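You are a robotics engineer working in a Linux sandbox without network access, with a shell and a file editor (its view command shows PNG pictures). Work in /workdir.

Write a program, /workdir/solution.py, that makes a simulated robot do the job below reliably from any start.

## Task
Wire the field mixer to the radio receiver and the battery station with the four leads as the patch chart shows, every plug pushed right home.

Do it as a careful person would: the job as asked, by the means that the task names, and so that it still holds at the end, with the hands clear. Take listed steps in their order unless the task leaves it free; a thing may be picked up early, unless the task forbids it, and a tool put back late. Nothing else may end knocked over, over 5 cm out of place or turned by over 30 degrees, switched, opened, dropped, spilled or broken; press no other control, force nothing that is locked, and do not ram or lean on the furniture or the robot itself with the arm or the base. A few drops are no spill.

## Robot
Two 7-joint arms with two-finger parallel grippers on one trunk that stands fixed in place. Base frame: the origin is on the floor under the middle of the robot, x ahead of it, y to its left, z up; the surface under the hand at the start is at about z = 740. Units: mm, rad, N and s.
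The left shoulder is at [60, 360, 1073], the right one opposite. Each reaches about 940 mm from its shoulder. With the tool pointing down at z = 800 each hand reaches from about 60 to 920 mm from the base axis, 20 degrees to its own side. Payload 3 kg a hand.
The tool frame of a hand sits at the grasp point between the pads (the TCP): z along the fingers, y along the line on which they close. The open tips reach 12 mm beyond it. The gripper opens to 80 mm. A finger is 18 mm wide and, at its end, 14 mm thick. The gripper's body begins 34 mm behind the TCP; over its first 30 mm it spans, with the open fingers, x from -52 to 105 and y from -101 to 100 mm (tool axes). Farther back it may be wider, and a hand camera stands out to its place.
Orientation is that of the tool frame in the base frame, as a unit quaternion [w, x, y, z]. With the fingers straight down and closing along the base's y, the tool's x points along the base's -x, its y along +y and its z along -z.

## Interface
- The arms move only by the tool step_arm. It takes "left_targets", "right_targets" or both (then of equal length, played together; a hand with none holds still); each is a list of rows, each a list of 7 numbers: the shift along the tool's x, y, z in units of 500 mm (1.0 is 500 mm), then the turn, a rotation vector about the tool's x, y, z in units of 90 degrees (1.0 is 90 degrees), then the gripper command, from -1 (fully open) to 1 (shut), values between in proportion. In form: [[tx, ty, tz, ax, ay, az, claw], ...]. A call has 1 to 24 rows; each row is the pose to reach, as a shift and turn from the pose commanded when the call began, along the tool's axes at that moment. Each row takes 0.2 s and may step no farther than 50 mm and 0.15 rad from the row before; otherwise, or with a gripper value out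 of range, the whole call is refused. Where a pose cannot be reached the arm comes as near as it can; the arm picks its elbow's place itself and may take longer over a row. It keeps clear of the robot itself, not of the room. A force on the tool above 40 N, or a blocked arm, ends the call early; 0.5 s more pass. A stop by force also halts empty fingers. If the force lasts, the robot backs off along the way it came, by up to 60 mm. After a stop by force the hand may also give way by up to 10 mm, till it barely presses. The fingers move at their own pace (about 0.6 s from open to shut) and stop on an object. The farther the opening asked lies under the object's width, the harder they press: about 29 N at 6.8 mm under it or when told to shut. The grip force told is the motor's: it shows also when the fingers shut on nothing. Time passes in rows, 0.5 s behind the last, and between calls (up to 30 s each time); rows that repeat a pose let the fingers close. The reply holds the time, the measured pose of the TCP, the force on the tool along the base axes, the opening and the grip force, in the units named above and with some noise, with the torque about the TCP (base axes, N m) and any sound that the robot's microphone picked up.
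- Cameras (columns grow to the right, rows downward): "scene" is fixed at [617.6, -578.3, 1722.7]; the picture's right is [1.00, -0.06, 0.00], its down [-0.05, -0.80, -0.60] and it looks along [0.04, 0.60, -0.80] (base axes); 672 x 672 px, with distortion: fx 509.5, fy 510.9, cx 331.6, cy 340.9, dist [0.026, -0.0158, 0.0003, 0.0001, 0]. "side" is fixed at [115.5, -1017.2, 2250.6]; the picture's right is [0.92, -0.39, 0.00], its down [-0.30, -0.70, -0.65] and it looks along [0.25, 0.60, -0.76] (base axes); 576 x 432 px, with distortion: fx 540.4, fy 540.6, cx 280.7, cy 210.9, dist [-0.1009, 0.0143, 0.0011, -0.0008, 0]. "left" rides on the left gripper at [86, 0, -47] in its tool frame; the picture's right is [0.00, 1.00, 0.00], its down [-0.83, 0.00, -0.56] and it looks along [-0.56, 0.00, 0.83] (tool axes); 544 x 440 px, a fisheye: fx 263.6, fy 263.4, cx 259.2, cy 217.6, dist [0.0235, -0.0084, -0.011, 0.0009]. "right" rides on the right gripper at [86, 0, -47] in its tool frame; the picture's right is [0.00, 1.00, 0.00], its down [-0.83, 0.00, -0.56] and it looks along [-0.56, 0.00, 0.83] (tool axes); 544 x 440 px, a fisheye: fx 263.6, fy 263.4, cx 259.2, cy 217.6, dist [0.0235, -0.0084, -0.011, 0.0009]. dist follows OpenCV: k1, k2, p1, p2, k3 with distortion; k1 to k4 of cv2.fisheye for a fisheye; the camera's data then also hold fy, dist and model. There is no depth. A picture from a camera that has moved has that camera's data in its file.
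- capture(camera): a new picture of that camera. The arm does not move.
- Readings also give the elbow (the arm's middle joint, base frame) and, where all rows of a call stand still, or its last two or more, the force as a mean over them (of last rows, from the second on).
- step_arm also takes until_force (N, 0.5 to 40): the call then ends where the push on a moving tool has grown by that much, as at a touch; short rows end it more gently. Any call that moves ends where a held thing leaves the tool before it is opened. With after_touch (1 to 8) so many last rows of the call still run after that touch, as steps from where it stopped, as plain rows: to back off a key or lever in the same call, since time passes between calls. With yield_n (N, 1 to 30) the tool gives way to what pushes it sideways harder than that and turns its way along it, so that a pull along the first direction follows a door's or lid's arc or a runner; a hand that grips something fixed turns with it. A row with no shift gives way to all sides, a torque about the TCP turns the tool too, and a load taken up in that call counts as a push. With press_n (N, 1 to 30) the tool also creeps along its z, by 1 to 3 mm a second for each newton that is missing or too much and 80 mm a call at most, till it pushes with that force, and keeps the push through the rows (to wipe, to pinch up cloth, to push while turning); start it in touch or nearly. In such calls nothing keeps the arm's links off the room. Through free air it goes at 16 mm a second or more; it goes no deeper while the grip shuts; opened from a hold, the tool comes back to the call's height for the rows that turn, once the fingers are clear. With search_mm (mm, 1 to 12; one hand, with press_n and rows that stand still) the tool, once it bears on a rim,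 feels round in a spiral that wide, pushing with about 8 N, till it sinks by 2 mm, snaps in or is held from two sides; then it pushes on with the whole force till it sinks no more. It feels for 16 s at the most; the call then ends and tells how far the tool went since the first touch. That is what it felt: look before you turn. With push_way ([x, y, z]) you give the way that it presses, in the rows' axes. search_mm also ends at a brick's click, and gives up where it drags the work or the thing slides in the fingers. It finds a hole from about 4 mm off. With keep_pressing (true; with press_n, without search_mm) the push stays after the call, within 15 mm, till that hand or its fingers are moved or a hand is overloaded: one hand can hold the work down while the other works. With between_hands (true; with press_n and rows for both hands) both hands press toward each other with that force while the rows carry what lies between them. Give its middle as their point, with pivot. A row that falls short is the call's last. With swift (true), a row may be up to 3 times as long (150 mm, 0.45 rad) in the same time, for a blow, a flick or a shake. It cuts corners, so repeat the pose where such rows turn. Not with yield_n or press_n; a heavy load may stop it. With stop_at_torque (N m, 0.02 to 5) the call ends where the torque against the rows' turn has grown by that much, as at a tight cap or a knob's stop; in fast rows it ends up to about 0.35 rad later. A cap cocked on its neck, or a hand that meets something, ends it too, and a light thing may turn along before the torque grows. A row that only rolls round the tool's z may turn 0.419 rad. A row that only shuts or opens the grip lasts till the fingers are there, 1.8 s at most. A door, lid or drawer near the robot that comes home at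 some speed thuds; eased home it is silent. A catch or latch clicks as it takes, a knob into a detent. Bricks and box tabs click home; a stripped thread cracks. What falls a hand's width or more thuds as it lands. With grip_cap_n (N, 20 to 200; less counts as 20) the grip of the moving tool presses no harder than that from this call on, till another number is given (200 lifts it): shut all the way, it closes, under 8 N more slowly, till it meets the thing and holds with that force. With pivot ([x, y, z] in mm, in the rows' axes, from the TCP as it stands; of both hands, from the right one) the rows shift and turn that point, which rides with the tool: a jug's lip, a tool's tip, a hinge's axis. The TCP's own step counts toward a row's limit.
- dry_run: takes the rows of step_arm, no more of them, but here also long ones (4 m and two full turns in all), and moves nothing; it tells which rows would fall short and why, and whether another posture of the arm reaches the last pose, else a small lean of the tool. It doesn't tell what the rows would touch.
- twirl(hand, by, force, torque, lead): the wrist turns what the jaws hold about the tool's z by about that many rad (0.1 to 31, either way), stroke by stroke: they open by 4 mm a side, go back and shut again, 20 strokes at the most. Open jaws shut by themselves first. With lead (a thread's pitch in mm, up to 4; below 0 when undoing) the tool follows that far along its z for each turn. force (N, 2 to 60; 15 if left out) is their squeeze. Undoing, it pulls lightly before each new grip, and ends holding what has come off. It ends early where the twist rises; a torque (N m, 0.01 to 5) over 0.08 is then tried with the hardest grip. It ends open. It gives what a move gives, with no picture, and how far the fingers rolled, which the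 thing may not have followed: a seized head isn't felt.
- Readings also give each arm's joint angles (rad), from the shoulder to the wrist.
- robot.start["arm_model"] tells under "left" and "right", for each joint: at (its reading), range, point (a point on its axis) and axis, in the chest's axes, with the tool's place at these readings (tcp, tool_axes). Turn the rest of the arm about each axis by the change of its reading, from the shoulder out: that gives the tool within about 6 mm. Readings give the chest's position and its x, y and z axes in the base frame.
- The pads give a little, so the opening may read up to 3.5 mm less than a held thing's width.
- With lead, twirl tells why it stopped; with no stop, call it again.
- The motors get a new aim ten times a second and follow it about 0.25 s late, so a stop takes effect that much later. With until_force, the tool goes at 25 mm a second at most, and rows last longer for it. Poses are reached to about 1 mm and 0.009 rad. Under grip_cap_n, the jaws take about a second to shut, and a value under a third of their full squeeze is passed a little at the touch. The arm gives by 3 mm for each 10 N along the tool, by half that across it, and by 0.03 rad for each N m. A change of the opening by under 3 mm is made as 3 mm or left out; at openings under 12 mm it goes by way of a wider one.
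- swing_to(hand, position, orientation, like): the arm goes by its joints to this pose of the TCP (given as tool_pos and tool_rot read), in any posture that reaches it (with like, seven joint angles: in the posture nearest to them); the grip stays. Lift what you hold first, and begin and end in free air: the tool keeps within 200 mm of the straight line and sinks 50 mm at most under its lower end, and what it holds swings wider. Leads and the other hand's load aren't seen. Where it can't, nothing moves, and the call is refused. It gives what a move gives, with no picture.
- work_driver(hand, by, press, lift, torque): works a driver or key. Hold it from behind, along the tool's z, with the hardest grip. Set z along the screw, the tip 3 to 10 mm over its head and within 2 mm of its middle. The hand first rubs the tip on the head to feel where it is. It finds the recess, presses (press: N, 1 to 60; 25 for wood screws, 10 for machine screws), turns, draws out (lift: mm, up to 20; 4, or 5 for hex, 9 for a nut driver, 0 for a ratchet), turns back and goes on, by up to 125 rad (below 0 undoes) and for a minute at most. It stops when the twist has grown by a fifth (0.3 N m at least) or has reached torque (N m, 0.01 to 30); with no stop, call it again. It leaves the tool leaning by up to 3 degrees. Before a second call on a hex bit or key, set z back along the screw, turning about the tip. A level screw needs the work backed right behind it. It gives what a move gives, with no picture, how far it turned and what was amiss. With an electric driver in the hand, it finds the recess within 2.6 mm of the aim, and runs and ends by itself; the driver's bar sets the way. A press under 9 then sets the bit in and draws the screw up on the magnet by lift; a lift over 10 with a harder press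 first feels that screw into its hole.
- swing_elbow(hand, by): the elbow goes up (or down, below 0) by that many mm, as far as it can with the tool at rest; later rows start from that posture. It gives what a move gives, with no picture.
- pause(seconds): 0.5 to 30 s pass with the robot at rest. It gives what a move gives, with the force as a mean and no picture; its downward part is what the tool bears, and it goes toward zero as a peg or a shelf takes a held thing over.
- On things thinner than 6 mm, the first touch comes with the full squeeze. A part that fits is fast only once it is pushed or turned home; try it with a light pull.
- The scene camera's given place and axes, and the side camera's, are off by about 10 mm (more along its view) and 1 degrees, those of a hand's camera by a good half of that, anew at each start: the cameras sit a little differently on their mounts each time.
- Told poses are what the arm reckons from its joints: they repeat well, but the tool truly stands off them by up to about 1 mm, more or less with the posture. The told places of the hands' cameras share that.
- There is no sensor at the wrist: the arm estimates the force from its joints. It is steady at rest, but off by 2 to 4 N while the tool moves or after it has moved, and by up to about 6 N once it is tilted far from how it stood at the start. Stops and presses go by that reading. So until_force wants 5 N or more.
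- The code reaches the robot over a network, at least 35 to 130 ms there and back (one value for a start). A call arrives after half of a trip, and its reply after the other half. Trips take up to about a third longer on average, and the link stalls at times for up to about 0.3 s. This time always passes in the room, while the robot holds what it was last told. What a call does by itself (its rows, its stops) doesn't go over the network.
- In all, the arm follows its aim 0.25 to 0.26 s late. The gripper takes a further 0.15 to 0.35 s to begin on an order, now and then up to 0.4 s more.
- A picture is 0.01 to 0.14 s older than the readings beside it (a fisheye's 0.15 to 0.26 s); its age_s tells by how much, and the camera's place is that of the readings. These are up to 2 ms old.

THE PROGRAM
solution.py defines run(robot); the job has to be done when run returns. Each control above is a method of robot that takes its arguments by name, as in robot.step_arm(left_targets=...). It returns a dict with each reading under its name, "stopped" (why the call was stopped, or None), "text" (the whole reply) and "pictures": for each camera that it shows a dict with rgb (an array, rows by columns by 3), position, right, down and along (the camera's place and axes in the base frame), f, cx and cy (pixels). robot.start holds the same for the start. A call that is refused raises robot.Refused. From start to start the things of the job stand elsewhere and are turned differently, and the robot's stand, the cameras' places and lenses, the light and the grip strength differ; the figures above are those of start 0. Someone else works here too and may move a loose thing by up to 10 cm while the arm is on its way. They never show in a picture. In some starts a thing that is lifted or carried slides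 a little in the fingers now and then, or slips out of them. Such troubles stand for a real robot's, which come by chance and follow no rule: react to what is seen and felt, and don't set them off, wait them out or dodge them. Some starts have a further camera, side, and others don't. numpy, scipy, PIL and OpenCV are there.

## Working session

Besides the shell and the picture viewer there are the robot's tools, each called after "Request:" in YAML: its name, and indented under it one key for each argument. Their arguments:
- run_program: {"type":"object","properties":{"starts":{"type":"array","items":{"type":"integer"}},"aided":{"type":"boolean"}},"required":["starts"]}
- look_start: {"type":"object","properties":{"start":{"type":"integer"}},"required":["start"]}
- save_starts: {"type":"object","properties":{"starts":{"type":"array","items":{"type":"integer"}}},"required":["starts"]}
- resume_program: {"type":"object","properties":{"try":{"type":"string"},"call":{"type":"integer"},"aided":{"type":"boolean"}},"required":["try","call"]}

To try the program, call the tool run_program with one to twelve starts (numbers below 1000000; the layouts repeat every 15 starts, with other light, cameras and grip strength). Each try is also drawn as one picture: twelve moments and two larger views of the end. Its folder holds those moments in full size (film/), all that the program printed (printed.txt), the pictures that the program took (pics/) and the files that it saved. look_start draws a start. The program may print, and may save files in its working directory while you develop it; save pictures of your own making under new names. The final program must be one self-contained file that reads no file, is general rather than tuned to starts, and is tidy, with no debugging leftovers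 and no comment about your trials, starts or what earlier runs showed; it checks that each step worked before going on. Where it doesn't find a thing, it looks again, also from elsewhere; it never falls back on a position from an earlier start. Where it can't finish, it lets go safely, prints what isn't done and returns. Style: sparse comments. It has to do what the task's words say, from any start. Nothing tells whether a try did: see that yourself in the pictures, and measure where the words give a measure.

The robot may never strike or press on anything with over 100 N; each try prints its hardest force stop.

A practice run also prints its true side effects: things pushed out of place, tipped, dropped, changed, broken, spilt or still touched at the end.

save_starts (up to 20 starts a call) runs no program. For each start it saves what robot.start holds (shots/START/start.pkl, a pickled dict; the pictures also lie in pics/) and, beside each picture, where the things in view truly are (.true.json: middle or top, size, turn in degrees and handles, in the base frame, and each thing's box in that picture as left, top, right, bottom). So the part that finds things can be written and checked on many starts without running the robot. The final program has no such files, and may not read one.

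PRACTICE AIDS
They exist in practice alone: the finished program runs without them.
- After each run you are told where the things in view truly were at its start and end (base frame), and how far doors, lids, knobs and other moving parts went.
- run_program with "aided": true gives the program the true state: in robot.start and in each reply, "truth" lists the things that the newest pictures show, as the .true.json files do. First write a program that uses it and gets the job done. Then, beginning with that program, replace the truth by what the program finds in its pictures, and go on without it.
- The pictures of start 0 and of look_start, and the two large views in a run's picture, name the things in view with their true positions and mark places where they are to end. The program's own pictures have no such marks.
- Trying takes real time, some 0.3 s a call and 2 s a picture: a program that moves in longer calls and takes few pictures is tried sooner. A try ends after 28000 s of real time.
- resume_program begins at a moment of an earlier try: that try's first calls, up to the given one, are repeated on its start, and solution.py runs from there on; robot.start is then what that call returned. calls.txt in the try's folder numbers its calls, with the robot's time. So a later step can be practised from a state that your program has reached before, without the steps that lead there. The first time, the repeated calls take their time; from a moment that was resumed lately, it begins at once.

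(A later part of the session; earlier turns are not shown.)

```bash
cd /workdir/dev; wc -l p/*.py; cat p/00_dbg.py; cat p/10_base.py
```

```text
   54 p/00_dbg.py
  219 p/10_base.py
  160 p/20_rings.py
   46 p/30_chart.py
  143 p/40_plugs.py
  454 p/50_job.py
 1076 total
import pickle as _pk, time as _tm, numpy as _np
_np.set_printoptions(precision=2, suppress=True, linewidth=220)
_LOG=[]; _F=None; _CALLS=[0]; TRUTH={}
def log(*a):
    global _F
    if _F is None: _F=open('dbg.txt','w')
    _F.write('# '+' '.join((f'{x:.2f}' if isinstance(x,(float,_np.floating)) else str(x)) for x in a)+'\n'); _F.flush()
def log_read(arm,reply):
    global _F
    if _F is None: _F=open('dbg.txt','w')
    ex=[l[:110] for l in reply.get('text','').split('\n') if l and not l.startswith(('t:','left_','right_','chest','left joints','right joints'))]
    _F.write(f"t {reply.get('t')} {arm.name[0]} {arm.pose} e{(arm.pose-arm.aim)[:3]} F{arm.force} op {arm.opening} {ex or ''}\n"); _F.flush()
def log_picture(arm,reply,tag,cam=None):
    cam=cam or arm.name
    TRUTH['now']=reply.get('truth')
    e=dict(tag=tag,cam=cam,pic=reply['pictures'][cam],pose=arm.pose.copy(),mount=arm.mount.copy(),white=arm.white.copy(),truth=reply.get('truth'),opening=arm.opening)
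    with open('log.pk','ab') as f: _pk.dump(e,f)
    _LOG.append(tag); log('pic',len(_LOG)-1,tag,cam)
def outside(arm,tag,cam='scene'):
    log_picture(arm,arm.robot.capture(camera=cam),tag,cam)
def truth(name):
    return [t for t in (TRUTH.get('now') or []) if t['name']==name]
def _plugs(colour): return truth(colour+' plug')
def true_plugs(colour): return [(t['centre'],t['tilt']) for t in _plugs(colour)]
def true_offset(plug):
    mid=plug.point((plug.kind.pin-40)/2)
    return [((_np.array(t['centre'])-mid)@plug.axes,t['tilt']) for t in _plugs(plug.colour) if _np.linalg.norm(t['centre']-mid)<30]
_FULL={'mixer':('field mixer',48.3),'receiver':('radio receiver',47.2),'station':('battery station',49.2)}
def true_device(d):
    return [(_np.array(t['centre'])-way(t['yaw']+90)*_FULL[d.name][1])[:2].round(1).tolist()+[t['yaw']+90] for t in truth(_FULL[d.name][0])]
def true_gap(colour,hole):
    return [round(float(hole[0]-t['centre'][0]+(KINDS[colour].pin-40)/2),1) for t in _plugs(colour) if _np.linalg.norm(t['centre']-hole)<45]
RESUME=None
class _Count:
    def __init__(s,r): s._r=r; s.start=r.start; s.Refused=r.Refused
    def __getattr__(s,n):
        f=getattr(s._r,n)
        def g(*a,**k): _CALLS[0]+=1; return f(*a,**k)
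        return g
def snapshot(job,name,args):
    log('=====',name,[a for a in args if isinstance(a,(str,tuple))],'call',_CALLS[0])
    arm=lambda a:dict(mount=a.mount,told_mount=a.told_mount,white=a.white,aim=a.aim,width=a.width,held=a.held and (a.held.colour,a.held.place))
    d=dict(call=_CALLS[0],left=arm(job.left),right=arm(job.right),board=job.board and job.board.place,devices={n:d.place for n,d in job.devices.items()},
           clues={c:(a.name,p) for c,(a,p) in job.clues.items()},rest={k:v for k,v in vars(job).items() if k not in('left','right','board','devices','clues','mishaps')})
    with open('state.pk','ab') as f: _pk.dump(d,f)
def restore(job):
    job.left.robot=job.right.robot=_Count(job.left.robot)
    if RESUME:
        d=_pk.loads(RESUME); _CALLS[0]=d['call']
        for a in (job.left,job.right):
            vars(a).update(d[a.name]); a.held=a.held and Plug(*a.held); a.read(a.robot.start); a.aim=a.pose
        job.board=None if d['board'] is None else Device('mixer',d['board']); job.devices={n:Device(n,p) for n,p in d['devices'].items()}
        job.clues={c:(getattr(job,a),p) for c,(a,p) in d['clues'].items()}; vars(job).update(d['rest'])
    return job
"""Wires the field mixer to the radio receiver and the battery station as the patch chart shows.

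Lengths are in mm and angles in degrees. A pose is (x, y, z, heading, lean, roll): heading is the
way a held plug points, lean tips the hand back from it, and roll turns the hand about it.
"""
import collections
import itertools

import cv2
import numpy as np
from scipy import ndimage
from scipy.optimize import least_squares
from scipy.spatial.transform import Rotation

UP = np.array([0.0, 0.0, 1.0])
FLIP = np.diag([-1.0, 1.0, -1.0])
TABLE = 740.0
BOARD_THICKNESS = 11.0
SOCKET_HEIGHT = 51.0
RING_RADIUS, RING_SCORE = 10.6, 0.2

# Sockets from left to right, as on the chart, each with its offset from the middle of the face.
SOCKETS = {
    "receiver": {"A": 35.0, "B": -35.0},
    "mixer": {"IN 1": 100.0, "IN 2": 60.0, "IN 3": 20.0, "IN 4": -20.0, "TC": -60.0, "DC": -100.0},
    "station": {"TC": 35.0, "DC": -35.0},
}
DEVICE_OFFSETS = {"receiver": 260.0, "mixer": 0.0, "station": -250.0}

# Barrel radius, pin radius, pin length, and mixes of red, green and blue that are all high on that colour alone.
Kind = collections.namedtuple("Kind", "radius pin_radius pin mixes")
KINDS = {
    "red": Kind(7.0, 3.2, 30.0, ((1.7, -4.25, 2.55), (1.9, -1.9, 0.0))),
    "blue": Kind(7.0, 3.2, 30.0, ((0.0, -2.2, 2.2), (-1.8, 0.0, 1.8))),
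    "yellow": Kind(6.0, 1.75, 14.0, ((-0.8, 1.7, -0.9), (0.0, 1.0, -1.0))),
    "white": Kind(6.0, 2.75, 10.0, ((0.0, 0.0, 0.6), (0.6, 0.0, 0.0))),
}
BARREL, BOOT_RADIUS = 30.0, 3.5
HOME_GAP = 1.8

LEAN, RAKE_LEAN = 8.0, -25.0
GRIP_BACK = 22.0
IN_HAND = np.array([0.0, 0.0, 0.0, 0.0, LEAN, 0.0])
TRAVEL_HEIGHT = 960.0
LOOKOUTS = ((520, 720), (690, -310), (480, 420), (480, 130), (480, -80), (430, -330), (720, 700), (380, 750))


class Setback(Exception):
    """A step did not work out."""


def way(heading):
    return np.array([np.cos(np.radians(heading)), np.sin(np.radians(heading)), 0.0])


def heading_of(vector):
    return np.degrees(np.arctan2(vector[1], vector[0]))


def wrap(angle):
    return (angle + 180.0) % 360.0 - 180.0


def pose_at(point, heading, lean=0.0, roll=0.0):
    return np.array([*point, heading, lean, roll], float)


def shifted(pose, shift):
    return pose + [*shift, 0, 0, 0]


def fingertip_drop(lean):
    """How far the fingers' lowest corner lies under the TCP."""
    return 12 * np.cos(np.radians(lean)) + 9 * abs(np.sin(np.radians(lean)))


def camera_axes(picture):
    u, _, v = np.linalg.svd(np.array([picture["right"], picture["down"], picture["along"]]).T)
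    return u @ v


def attitude(pose):
    return Rotation.from_euler("ZYX", [pose[3], -pose[4], pose[5]], degrees=True).as_matrix() @ FLIP


class View:
    """A hand camera's picture; mount holds the camera's shift from the TCP and a correction of its axes."""

    def __init__(self, picture, mount, white, pose):
        self.picture, self.mount, self.pose = picture, mount, pose
        self.rgb = (picture["rgb"] / white).astype(np.float32)
        self.gray = self.rgb.mean(2)
        self.told = camera_axes(picture)

    def frame(self, mount=None):
        mount = self.mount if mount is None else mount
        return self.pose[:3] + self.told @ mount[:3], self.told @ Rotation.from_rotvec(mount[3:]).as_matrix()

    def project(self, points, mount=None):
        eye, axes = self.frame(mount)
        q, lens = (points - eye) @ axes, self.picture
        r = np.hypot(q[..., 0], q[..., 1]) + 1e-9
        angle = np.arctan2(r, q[..., 2])
        near = np.minimum(angle, 1.25) ** 2
        gain = angle * (1 + sum(k * near ** (i + 1) for i, k in enumerate(lens["dist"]))) / r
        return np.stack([lens["f"] * gain * q[..., 0] + lens["cx"], lens["fy"] * gain * q[..., 1] + lens["cy"]], -1)

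    def amount(self, colour):
        return np.maximum((self.rgb @ np.float32(KINDS[colour].mixes).T).min(2), 0)

    def sample(self, image, points):
        return cv2.remap(image, self.project(points).astype(np.float32), None, cv2.INTER_CUBIC)


class Arm:
    def __init__(self, robot, name):
        self.robot, self.name = robot, name
        self.side = 1 if name == "left" else -1
        self.shoulder = np.array(robot.start["arm_model"][name]["point"][0]) + robot.start["chest position"]
        self.aim, self.held = np.zeros(6), None
        self.read(robot.start)
        self.aim, self.width = self.pose, min(80.0, self.opening)
        picture = robot.start["pictures"][name]
        self.told_mount = np.r_[camera_axes(picture).T @ (picture["position"] - self.pose[:3]), 0, 0, 0]
        self.mount, self.white = self.told_mount.copy(), np.full(3, 105.0)

    def read(self, reply):
        w, *xyz = reply[self.name + "_tool_rot"]
        turn = Rotation.from_matrix(Rotation.from_quat([*xyz, w]).as_matrix() @ FLIP)
        heading, pitch, roll = turn.as_euler("ZYX", degrees=True)
        self.pose = pose_at(reply[self.name + "_tool_pos"], self.aim[3] + wrap(heading - self.aim[3]), -pitch, roll)
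        self.force = np.array(reply[self.name + "_ft_force"], float)  #DBG
        self.opening = reply[self.name + "_opening"]
        self.stopped, self.text = reply.get("stopped"), reply.get("text", "")
        log_read(self, reply)  #DBG

    def play(self, poses, **options):
        """Runs through the poses from the last aim on; tells whether it got to the end."""
        for first in range(0, len(poses), 24):
            part, axes = poses[first:first + 24], attitude(self.aim)
            rows = [[*(axes.T @ (pose[:3] - self.aim[:3]) / 500),
                     *(Rotation.from_matrix(axes.T @ attitude(pose)).as_rotvec() / (np.pi / 2)),
                     1 - self.width / 40] for pose in part]
            reply = self.robot.step_arm(**{self.name + "_targets": np.array(rows).tolist()}, **options)
            self.aim = (self.aim + part[-1]) / 2 if reply["stopped"] else part[-1]
            self.read(reply)
            if self.stopped or "press_n" in options:
                self.aim = self.pose
            if self.stopped:
                return False
        return True

    def path(self, start, end, step=45.0, eased=False):
        change = end - start
        count = max(1, np.linalg.norm(change[:3]) / step, np.abs(change[3:]).sum() / 8)
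        share = np.linspace(0, 1, int(np.ceil(count * (np.pi / 2 if eased else 1))) + 1)[1:]
        if eased:
            share = (1 - np.cos(np.pi * share)) / 2
        return [start + change * s for s in share]

    def move(self, *poses, step=45.0, eased=False, settle=0, **options):
        """Moves through free air, from the measured pose on."""
        self.aim = self.pose
        rows = []
        for start, end in zip((self.aim, *poses), poses):
            rows += self.path(start, end, step, eased)
        return self.play(rows + rows[-1:] * settle, **options)

    def go(self, *poses, **options):
        if not self.move(*poses, **options):
            raise Setback(f"the {self.name} hand was stopped: {self.stopped}")
        if np.linalg.norm(self.pose[:3] - poses[-1][:3]) > 12 or abs(self.pose[3] - poses[-1][3]) > 8:
            raise Setback(f"the {self.name} hand fell short")

    def grip(self, width):
        self.width = width
        self.play([self.aim])

    def touch_down(self, pose):
        """Lowers the hand till it meets what lies under it, which should be about at that pose."""
        self.go(shifted(pose, UP * 22), settle=1)
        if self.move(shifted(pose, UP * 3), step=4, until_force=6):
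            self.move(shifted(pose, UP * -13), step=0.7, until_force=5)
        log("touch", self.pose[2] - pose[2], (self.stopped or "")[:70])  #DBG

    def spare_reach(self, pose):
        """How much farther out the wrist could go at that pose."""
        axis = attitude(pose)[:, 2]
        wrist = pose[:3] - 207 * axis - self.shoulder
        outward = wrist - axis * (wrist @ axis)
        return 719 - np.linalg.norm(wrist - 88 * outward / np.linalg.norm(outward))

    def within_reach(self, pose, spare=15):
        inward = -way(heading_of(pose[:3] - self.shoulder))
        while self.spare_reach(pose) < spare:
            pose = shifted(pose, inward * 4)
        return pose

    def nearest_heading(self, point, heading):
        """The heading, or the nearest to it, that the wrist can turn to at that point."""
        middle = heading_of(point - self.shoulder) - 45 * self.side
        return middle + np.clip(wrap(heading - middle), -155, 155)

    def pose_for(self, front, heading, twist=0.0):
        """The pose that holds the plug level with the front of its barrel at that point."""
        turn = Rotation.from_euler("ZX", [heading, twist], degrees=True).as_matrix() @ self.held.axes.T
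        yaw, pitch, roll = Rotation.from_matrix(turn @ attitude(IN_HAND) @ FLIP).as_euler("ZYX", degrees=True)
        return pose_at(front - turn @ self.held.place[:3], heading + wrap(yaw - heading), -pitch, roll)

    def holding(self):
        """The held plug as it stands now."""
        return self.held.carried(IN_HAND, self.pose)

    def look(self, tag=""):
        reply = self.robot.capture(camera=self.name)
        log_picture(self, reply, tag)  #DBG
        return View(reply["pictures"][self.name], self.mount, self.white, self.pose)
```

```bash
cd /workdir/dev; cat p/50_job.py
```

```text
class Job:
    def __init__(self, robot):
        self.left, self.right = Arm(robot, "left"), Arm(robot, "right")
        self.mishaps = (Setback, robot.Refused)
        self.board, self.devices, self.wiring = None, {}, {}
        self.gaps, self.snaps = {}, collections.Counter()
        self.clues, self.turned = {}, set()
        self.setbacks = 0

    @property
    def table(self):
        return self.board.place[2] - SOCKET_HEIGHT

    def surface(self, point):
        if point is None:
            return self.table
        left, out = self.board.local(point)
        return self.table + BOARD_THICKNESS * (abs(left) < 400 and -110 < out < 181)

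    def spot(self, left, out, height):
        return self.board.point(left, out, height - SOCKET_HEIGHT)

    def socket(self, end, out=0.0, up=0.0):
        return self.devices[end[0]].point(SOCKETS[end[0]][end[1]], out, up)

    def colour_of(self, end):
        return next(colour for colour, ends in self.wiring.items() if end in ends)

    def partner(self, end):
        return next(other for other in self.wiring[self.colour_of(end)] if other != end)

    def side_of(self, end):
        """1 if the socket lies to the left of its partner, else -1."""
        return np.sign(self.board.local(self.socket(end))[0] - self.board.local(self.socket(self.partner(end)))[0])

    def is_home(self, end):
        return end in self.gaps and (self.gaps[end] < HOME_GAP or self.gaps[end] < 3 and self.snaps[end] > 1)

    def other(self, arm):
        return self.right if arm is self.left else self.left

    def arm_for(self, end):
        return self.right if end[0] == "station" else self.left

    def variation(self):
        """A number that changes with each setback, so that a new try differs from the last."""
        return (0, 1, -1)[self.setbacks % 3]

    def travel(self, arm, pose, **options):
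        """Goes up, across and down to the pose, with the other arm out of the way."""
        if self.other(arm).pose[2] < 1040 or abs(self.other(arm).pose[1]) < 450:
            self.park(self.other(arm))
        self.hop(arm, pose, **options)

    def hop(self, arm, pose, **options):
        height = max(TRAVEL_HEIGHT, min(arm.pose[2], pose[2]))
        way_points = [arm.within_reach(pose_at([*p[:2], max(p[2], height)], *p[3:])) for p in (arm.pose, pose)]
        arm.go(*way_points, pose, **options)

    def park(self, arm):
        self.hop(arm, pose_at([400, 620 if arm is self.left else -480, 1050], 0))

    def survey(self):
        """Finds the devices, checks both hand cameras against their sockets and reads the chart."""
        left, right = self.left, self.right
        left.width = 0
        self.travel(left, pose_at([500 - 40 * abs(self.variation()), 250 + 60 * self.variation(), 960], 0, 20), settle=2)
        spots = ring_spots(left.look("panel"), TABLE + SOCKET_HEIGHT)
        mixer = Device("mixer", [700, 250, TABLE + SOCKET_HEIGHT, 0])
        spots = mixer.match(spots, 500)
        self.devices = {"mixer": mixer}
        for name in ("receiver", "station"):
            self.devices[name] = Device(name, [*mixer.point(DEVICE_OFFSETS[name]), mixer.heading])
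            spots = self.devices[name].match(spots, 130)
        calibrate(left, [mixer, self.devices["receiver"]], 100)
        self.board = Device("mixer", mixer.place)
        left.width = 0
        left.go(pose_at(mixer.point(0, 100, 200), mixer.heading, 20))
        for sideways, out, lean in ((0, -20, 36), (50, 0, 32), (-50, 0, 40), (0, 50, 36)):
            left.go(pose_at(mixer.point(sideways, out, 230), mixer.heading, lean), settle=2)
            wiring = read_chart(left.look("chart"), mixer)
            if wiring:
                break
        else:
            raise Setback("the patch chart could not be read")
        left.go(pose_at(mixer.point(0, 100, 230), mixer.heading))
        station = self.devices["station"]
        self.travel(right, pose_at(station.point(0, 200, 130), station.heading, 20), settle=2)
        station.match(ring_spots(right.look("panel"), station.place[2]), 150)
        calibrate(right, [station, Device("mixer", mixer.place)], 20)
        self.wiring = wiring

    def loose_plugs(self, view, colour):
        """The plugs of that colour that lie in view, without those that sit in sockets."""
        eye, found = view.frame()[0], []
        seated = [self.socket(end, self.gaps[end] + BARREL / 2) - eye for end in self.wiring[colour] if end in self.gaps]
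        for plug in spot_plugs(view, colour, self.surface):
            middle = plug.point(-BARREL / 2)
            left, out = self.board.local(middle)
            ray = (middle - eye) / np.linalg.norm(middle - eye)
            if (out > 10 or abs(left) > 370) and all(np.linalg.norm(np.cross(ray, s)) > 22 for s in seated):
                found.append(plug)
        log("plugs", colour, [(p.place[:4].round(), round(float(p.score), 2)) for p in found])  #DBG
        return found

    def find(self, colour, end):
        """Looks for the lead's loose plugs, first where they should be, then all over the table."""
        own = self.arm_for(end)
        clue = self.clues.get(colour, (own, LOOKOUTS[own is self.right]))
        lookouts = sorted(LOOKOUTS, key=lambda point: np.linalg.norm(np.subtract(point, clue[1][:2])))
        for k, (arm, point) in enumerate([clue] + [(self.left if p[1] > 0 else self.right, p) for p in lookouts]):
            arm.width = 0
            pose = pose_at([*point[:2], self.table + (230 if k else 260)], 30 * self.variation() * (k > 0), -5)
            self.travel(arm, arm.within_reach(pose), settle=1)
            plugs = self.loose_plugs(arm.look("find " + colour), colour)
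            if plugs:
                self.clues[colour] = arm, point
                return plugs
        self.inspect_lead(colour)
        raise Setback(f"no loose {colour} plug is in sight")

    def grasp_pose(self, arm, plug):
        point = plug.point(-GRIP_BACK)
        height = self.surface(point) + fingertip_drop(LEAN)
        return pose_at([*point[:2], height], arm.nearest_heading(point, plug.heading), LEAN)

    def spare_for(self, arm, plug):
        return arm.spare_reach(self.grasp_pose(arm, plug)) - 12

    def leaves_untwisted(self, arm, plug, end):
        """Whether the wrist can turn the plug to its socket the way round that bends the lead into a plain U."""
        bend = 120 * self.side_of(end)
        return abs(self.grasp_pose(arm, plug)[3] - bend - wrap(plug.heading - bend)) < 25

    def look_closer(self, arm, plug):
        """Goes over the plug and measures it, following it if it lies elsewhere by now."""
        for attempt in range(3):
            grasp = self.grasp_pose(arm, plug)
            above = arm.within_reach(pose_at(grasp[:3] + way(grasp[3]) * 25 + UP * 62, grasp[3]), 5)
            if self.board.local(above)[1] < 110 and abs(self.board.local(above)[0]) < 420:
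                above = shifted(above, UP * 25)
            self.travel(arm, above, settle=3)
            view = arm.look("above")
            seen = self.loose_plugs(view, plug.colour)
            if not seen:
                break
            nearest = min(seen, key=lambda p: np.linalg.norm(p.place[:3] - plug.place[:3]))
            moved = np.linalg.norm(nearest.place[:3] - plug.place[:3]) > 20 or abs(wrap(nearest.heading - plug.heading)) > 30
            plug, share = fit_plug(view, nearest, np.array([5, 5, 0.01, 10, 0.01]))
            log("closer", plug.place, share, moved, true_offset(plug))  #DBG
            if not moved:
                return plug
        raise Setback(f"the {plug.colour} plug is no longer there")

    def pick(self, arm, plug):
        arm.width = 2 * plug.kind.radius + 14
        plug = self.look_closer(arm, plug)
        grasp = self.grasp_pose(arm, plug)
        if arm.spare_reach(grasp) < 5:
            raise Setback(f"the {plug.colour} plug is out of reach")
        arm.width += 0.3 * abs(wrap(grasp[3] - plug.heading))
        arm.touch_down(grasp)
        touched = arm.pose[2]
        arm.move(shifted(arm.pose, UP * 0.6))
        arm.grip(0)
        ahead = np.linalg.norm(plug.place[:2] - arm.pose[:2])
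        below = fingertip_drop(LEAN) + arm.pose[2] - touched - plug.kind.radius
        arm.held = Plug(plug.colour, [ahead, 0, -below, 0, 0])
        log("held0", arm.held.place, arm.opening, arm.spare_reach(grasp))  #DBG
        self.check_grip(arm)
        inward = way(heading_of(self.spot(0, 150, 0) - arm.pose[:3]))
        arm.go(shifted(arm.pose, UP * 15), shifted(arm.pose, UP * 50 + inward * 10), step=15, settle=2)
        self.check_hold(arm, arm.look("lifted"))

    def check_grip(self, arm):
        if not -4 < arm.opening - 2 * arm.held.kind.radius < 0.5:
            raise Setback(f"the {arm.held.colour} plug is not in the fingers")

    def check_hold(self, arm, view):
        """Allows for a small slide in the fingers and gives up on a large one."""
        self.check_grip(arm)
        held, pin = arm.held, arm.held.kind.pin
        seen, share = None, -1
        for up, pitch in itertools.product((0, 4, -4, 8), (0, 10, -10, 20)):
            guess = Plug(held.colour, held.place + [0, 0, up, 0, pitch]).carried(IN_HAND, arm.pose)
            plug, found = fit_plug(view, guess, np.array([0.01, 0.7, 2, 1, 5]), sides=False)
            if found > share + 0.15:
                seen, share = plug.carried(arm.pose, IN_HAND), found
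        rise, tilt = seen.point(pin)[2] - held.point(pin)[2], seen.place[4] - held.place[4] - 1
        log("held", seen.place, "share", share, "rise", rise, "tilt", tilt, arm.opening, true_offset(arm.holding()))  #DBG
        if share < 0.55 or abs(seen.place[4]) > 8 or not -10.5 < seen.place[2] < -2:
            raise Setback(f"the {held.colour} plug has slid in the fingers")
        if abs(rise) > 1.6 or abs(tilt) > 2.5:
            held.place[[2, 4]] = seen.place[2], seen.place[4] - 1

    def rake(self, arm, plug):
        """Draws a plug that lies too far out towards the arm with the shut fingers."""
        middle = plug.point(-BARREL / 2)
        inward = way(heading_of(arm.shoulder - middle))
        start = pose_at(middle - inward * 18, arm.nearest_heading(middle, heading_of(inward)), RAKE_LEAN)
        start[2] = self.surface(middle) + fingertip_drop(RAKE_LEAN)
        log("rake", start, arm.spare_reach(start), self.spare_for(arm, plug))  #DBG
        if arm.spare_reach(start) < 0:
            raise Setback(f"the {plug.colour} plug is out of reach")
        arm.width = 0
        self.travel(arm, shifted(start, UP * 40))
        arm.touch_down(start)
        arm.move(shifted(arm.pose, UP * 2))
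        arm.move(shifted(arm.pose, inward * (40 - self.spare_for(arm, plug))), step=6, until_force=12)
        arm.go(shifted(arm.pose, UP * 8 - inward * 6), shifted(arm.pose, UP * 60), step=15)

    def spread(self, arm, end):
        """Lifts the lead clear of the others and lays its second plug on the table before the mixer."""
        left, heading = self.board.local(self.socket(end))[0], self.board.heading
        across = left - 200 * self.side_of(end)
        arm.go(arm.within_reach(pose_at([*arm.pose[:2], self.table + 500], arm.pose[3], LEAN), 25), step=35, eased=True)
        outside(arm, "hang")  #DBG
        over = arm.within_reach(pose_at(self.spot(across, 195, 500), heading, LEAN), 25)
        arm.go(over, step=30, eased=True, settle=6)
        self.clues[arm.held.colour] = arm, over[:3] - way(heading) * 70
        self.check_grip(arm)
        arm.go(shifted(over, UP * -40), self.panel_pose(end), step=20)
        outside(arm, "laid"); log("laid", true_plugs(arm.held.colour), over[:3])  #DBG

    def put_down(self, arm, end):
        """Lays the held plug on the table before its socket, where both hands reach it."""
        side, colour = self.side_of(end), arm.held.colour
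        front = self.spot(self.board.local(self.socket(end))[0] - 20 * side, 240, arm.held.kind.radius)
        heading = arm.nearest_heading(front, self.board.heading + 40 * side)
        pose = arm.within_reach(pose_at([*(front - way(heading) * GRIP_BACK)[:2], self.table + fingertip_drop(LEAN)], heading, LEAN))
        self.clues[colour] = self.arm_for(end), pose[:3]
        lift = max(0, self.table + 110 - arm.pose[2])
        arm.go(shifted(arm.pose, UP * lift), shifted(pose, UP * 95), step=25)
        arm.touch_down(pose)
        self.let_go(arm)

    def let_go(self, arm):
        arm.grip(24)
        arm.held = None
        arm.go(shifted(arm.pose, UP * 35 - way(arm.pose[3]) * 5), step=15)

    def panel_pose(self, end):
        """From here the hand sees the device's sockets, past a held plug and its cable."""
        device = self.devices[end[0]]
        left = SOCKETS[end[0]][end[1]] - (20 if end[0] == "mixer" else 35) * np.sign(SOCKETS[end[0]][end[1]])
        return pose_at(device.point(left + 12 * self.variation(), 170, 100), device.heading, 20)

    def find_hole(self, view, end):
        device = self.devices[end[0]]
        pixel = find_ring(view, self.socket(end), way(device.heading + 90), 6)
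        if pixel is None:
            raise Setback(f"the {end[0]}'s socket {end[1]} is not in sight")
        return device.on_face(view, pixel)

    def insert(self, arm, end):
        device, pin = self.devices[end[0]], arm.held.kind.pin
        arm.go(shifted(arm.pose, UP * max(0, self.table + 110 - arm.pose[2])), self.panel_pose(end), step=25, settle=2)
        view = arm.look("panel")
        self.check_hold(arm, view)
        sightings = device.relocate(view)
        log("dev", device.place, len(sightings), true_device(device))  #DBG
        arm.go(arm.pose_for(self.socket(end, 64, -10), device.heading), step=25, settle=3)
        view = arm.look("aim")
        self.check_hold(arm, view)
        device.refit(sightings + device.sightings(view, 6))
        hole = self.find_hole(view, end)
        log("hole", hole, hole - self.socket(end), device.place)  #DBG
        inward = way(device.heading)
        arm.go(arm.pose_for(hole - inward * (pin + 12), device.heading), step=20)
        arm.move(arm.pose_for(hole - inward * (pin + 3), device.heading), step=3, settle=1, until_force=8)
        if not self.push(arm, end, hole):
            arm.look("rim")  #DBG
            arm.move(arm.pose, arm.pose, press_n=7, search_mm=4, push_way=(attitude(arm.pose).T @ inward).tolist())
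            log("search", arm.text[-260:])  #DBG
            front = arm.holding().place[:3]
            if not self.push(arm, end, front + inward * ((hole - front) @ inward)):
                raise Setback(f"the {arm.held.colour} plug missed its socket")
        self.let_go(arm)
        self.inspect([end])

    def push(self, arm, end, hole):
        """Works the plug in, twisting it so that it goes at a force that doesn't shove the device away.

        Returns False if the pin bears on the rim.
        """
        heading, pin = self.devices[end[0]].heading, arm.held.kind.pin
        inward = way(heading)

        def at(depth, twist=0.0):
            return arm.pose_for(hole + inward * (depth - pin), heading, twist)

        def measure():
            offset = arm.holding().place[:3] - hole
            return offset @ inward + pin, offset - inward * (offset @ inward)

        arm.aim = arm.pose
        goal = depth = measure()[0]
        for _ in range(45):
            start, goal, before = goal, max(goal + 0.4, depth + 3), depth
            arm.play([at(start + (goal - start) * k / 12, 9.2 * np.sin(np.pi * k / 3)) for k in range(1, 13)])
            depth, aside = measure()
            log("push", goal, depth, arm.force, "snap" in arm.text, arm.stopped)  #DBG
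            self.check_grip(arm)
            if "snap" in arm.text:
                self.snaps[end] += 1
                arm.play([at(depth + 2)] * 2)
                break
            if arm.stopped or depth > pin + 6 or depth < 3 and depth - before < 0.4:
                break
            if depth > 4:
                hole = hole + aside / 2
        arm.play([at(depth - 0.3)] * 2)
        if depth >= 3:
            self.gaps[end] = max(HOME_GAP, pin - depth)
        return depth >= 3

    def push_again(self, end):
        """Takes hold of a plug that stands out of its socket and pushes it home."""
        arm, device = self.arm_for(end), self.devices[end[0]]
        self.inspect([end])
        if end not in self.gaps or self.is_home(end):
            return
        arm.width = 24
        arm.held = Plug(self.colour_of(end), [GRIP_BACK, 0, -6, 0, 0])
        grasp, arm.held, held = arm.pose_for(self.socket(end, self.gaps[end]), device.heading), None, arm.held
        arm.go(shifted(grasp, UP * 30), step=20, settle=1)
        if not arm.move(grasp, step=4, settle=2, until_force=6):
            raise Setback(f"the fingers could not get round the {held.colour} plug")
        arm.grip(0)
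        arm.held = held
        self.check_grip(arm)
        self.push(arm, end, arm.holding().place[:3] + way(device.heading) * self.gaps[end])
        self.let_go(arm)
        self.inspect([end])

    def inspect(self, ends):
        """Measures how far the plugs stand out of these neighbouring sockets."""
        arm, device = self.arm_for(ends[0]), self.devices[ends[0][0]]
        left = np.mean([SOCKETS[name][socket] for name, socket in ends])
        arm.width = 24
        for attempt, sideways in enumerate((0, 20, -20)):
            if attempt:
                self.travel(arm, self.panel_pose(ends[0]), settle=2)
                device.relocate(arm.look("panel"))
            pose = pose_at(device.point(left + sideways, 35, 75), device.heading, 18)
            if np.linalg.norm(arm.pose[:3] - pose[:3]) < 60:
                arm.go(pose, settle=3)
            else:
                self.travel(arm, pose, settle=3)
            view = arm.look("check")
            sightings = device.sightings(view, 14)
            if len(sightings) < 2:
                continue
            device.refit(sightings)
            holes = {u: device.on_face(view, pixel) for _, u, pixel in sightings}
            gaps = {end: measure_gap(view, self.colour_of(end), holes.get(SOCKETS[end[0]][end[1]], self.socket(end)),
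                                     device.heading) for end in ends}
            log("dev", device.place, len(sightings), true_device(device))  #DBG
            if None not in gaps.values() or attempt:
                self.gaps = {end: gap for end, gap in {**self.gaps, **gaps}.items() if gap is not None}
                return
        raise Setback(f"the {device.name}'s sockets are not in sight")

    def inspect_lead(self, colour):
        for end in self.wiring[colour]:
            self.inspect([end])

    def inspect_all(self):
        for name, sockets in SOCKETS.items():
            for side in (1, -1) if name == "mixer" else (0,):
                ends = [end for ends in self.wiring.values() for end in ends
                        if end[0] == name and sockets[end[1]] * side >= 0]
                if ends:
                    self.inspect(ends)

    def advance(self, colour, end):
        """Takes the next step towards getting a plug home in that socket."""
        if end in self.gaps:
            return self.push_again(end)
        arm = self.arm_for(end)
        helper, first = self.other(arm), self.partner(end) not in self.gaps
        plug = max(self.find(colour, end), key=lambda p: self.spare_for(arm, p))
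        awkward = not (first or colour in self.turned or self.leaves_untwisted(arm, plug, end))
        if self.spare_for(helper, plug) > 0 and (
                self.spare_for(arm, plug) < 0 or awkward and self.leaves_untwisted(helper, plug, end)):
            self.pick(helper, plug)
            self.put_down(helper, end)
            self.turned.add(colour)
        elif self.spare_for(arm, plug) < 0:
            self.rake(max((arm, helper), key=lambda a: self.spare_for(a, plug)), plug)
        else:
            self.pick(arm, plug)
            if first:
                self.spread(arm, end)
            self.insert(arm, end)

    def recover(self, end):
        """Empties the hands and lifts them."""
        for arm in (self.left, self.right):
            try:
                if arm.held and arm.opening > 1.5 and end not in self.gaps:
                    if self.devices[end[0]].local(arm.pose)[1] < 90 and arm.pose[2] > self.table + 35:
                        arm.move(shifted(arm.pose, way(arm.pose[3]) * -50), step=10)
                    self.put_down(arm, end)
                elif arm.held and arm.opening <= 1.5:
                    self.clues[arm.held.colour] = arm, arm.pose[:3] - way(arm.pose[3]) * 40
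            except self.mishaps as mishap:
                print(f"Setback: {mishap}.")
            if arm.held or arm.pose[2] < self.table + 110:
                arm.held = None
                arm.grip(24)
                arm.move(arm.within_reach(shifted(arm.pose, UP * 70), 0), step=15)

    def attempt(self, step, *arguments, end=None):
        snapshot(self, step.__name__, arguments)  #DBG
        try:
            step(*arguments)
            return True
        except self.mishaps as mishap:
            print(f"Setback: {mishap}.")
            log("SETBACK", mishap); outside(self.left, "setback")  #DBG
            self.setbacks += 1
            self.recover(end)
            return False

    def missing(self):
        return [end for ends in self.wiring.values() for end in ends if not self.is_home(end)]

    def wire(self, colour):
        for _ in range(10):
            ends = sorted((end for end in self.wiring[colour] if not self.is_home(end)),
                          key=lambda end: (end not in self.gaps, end[0] == "mixer"))
            if ends:
                self.attempt(self.advance, colour, ends[0], end=ends[0])


def run(robot):
    job = Job(robot)
    job = restore(job)  #DBG
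    for _ in range(5):
        if not job.wiring:
            job.attempt(job.survey)
    for _ in range(3 if job.wiring else 0):
        for colour in ("white", "yellow", "blue", "red"):
            job.wire(colour)
        if job.attempt(job.inspect_all) and not job.missing():
            break
    for arm in (job.left, job.right):
        job.attempt(job.park, arm)
    if not job.wiring:
        print("Not done: the devices or the patch chart could not be made out, so no lead is plugged in.")
    for device, socket in job.missing():
        print(f"Not done: the {job.colour_of((device, socket))} plug is not home in the {device}'s socket {socket}.")
    outside(job.left, "end")  #DBG
```

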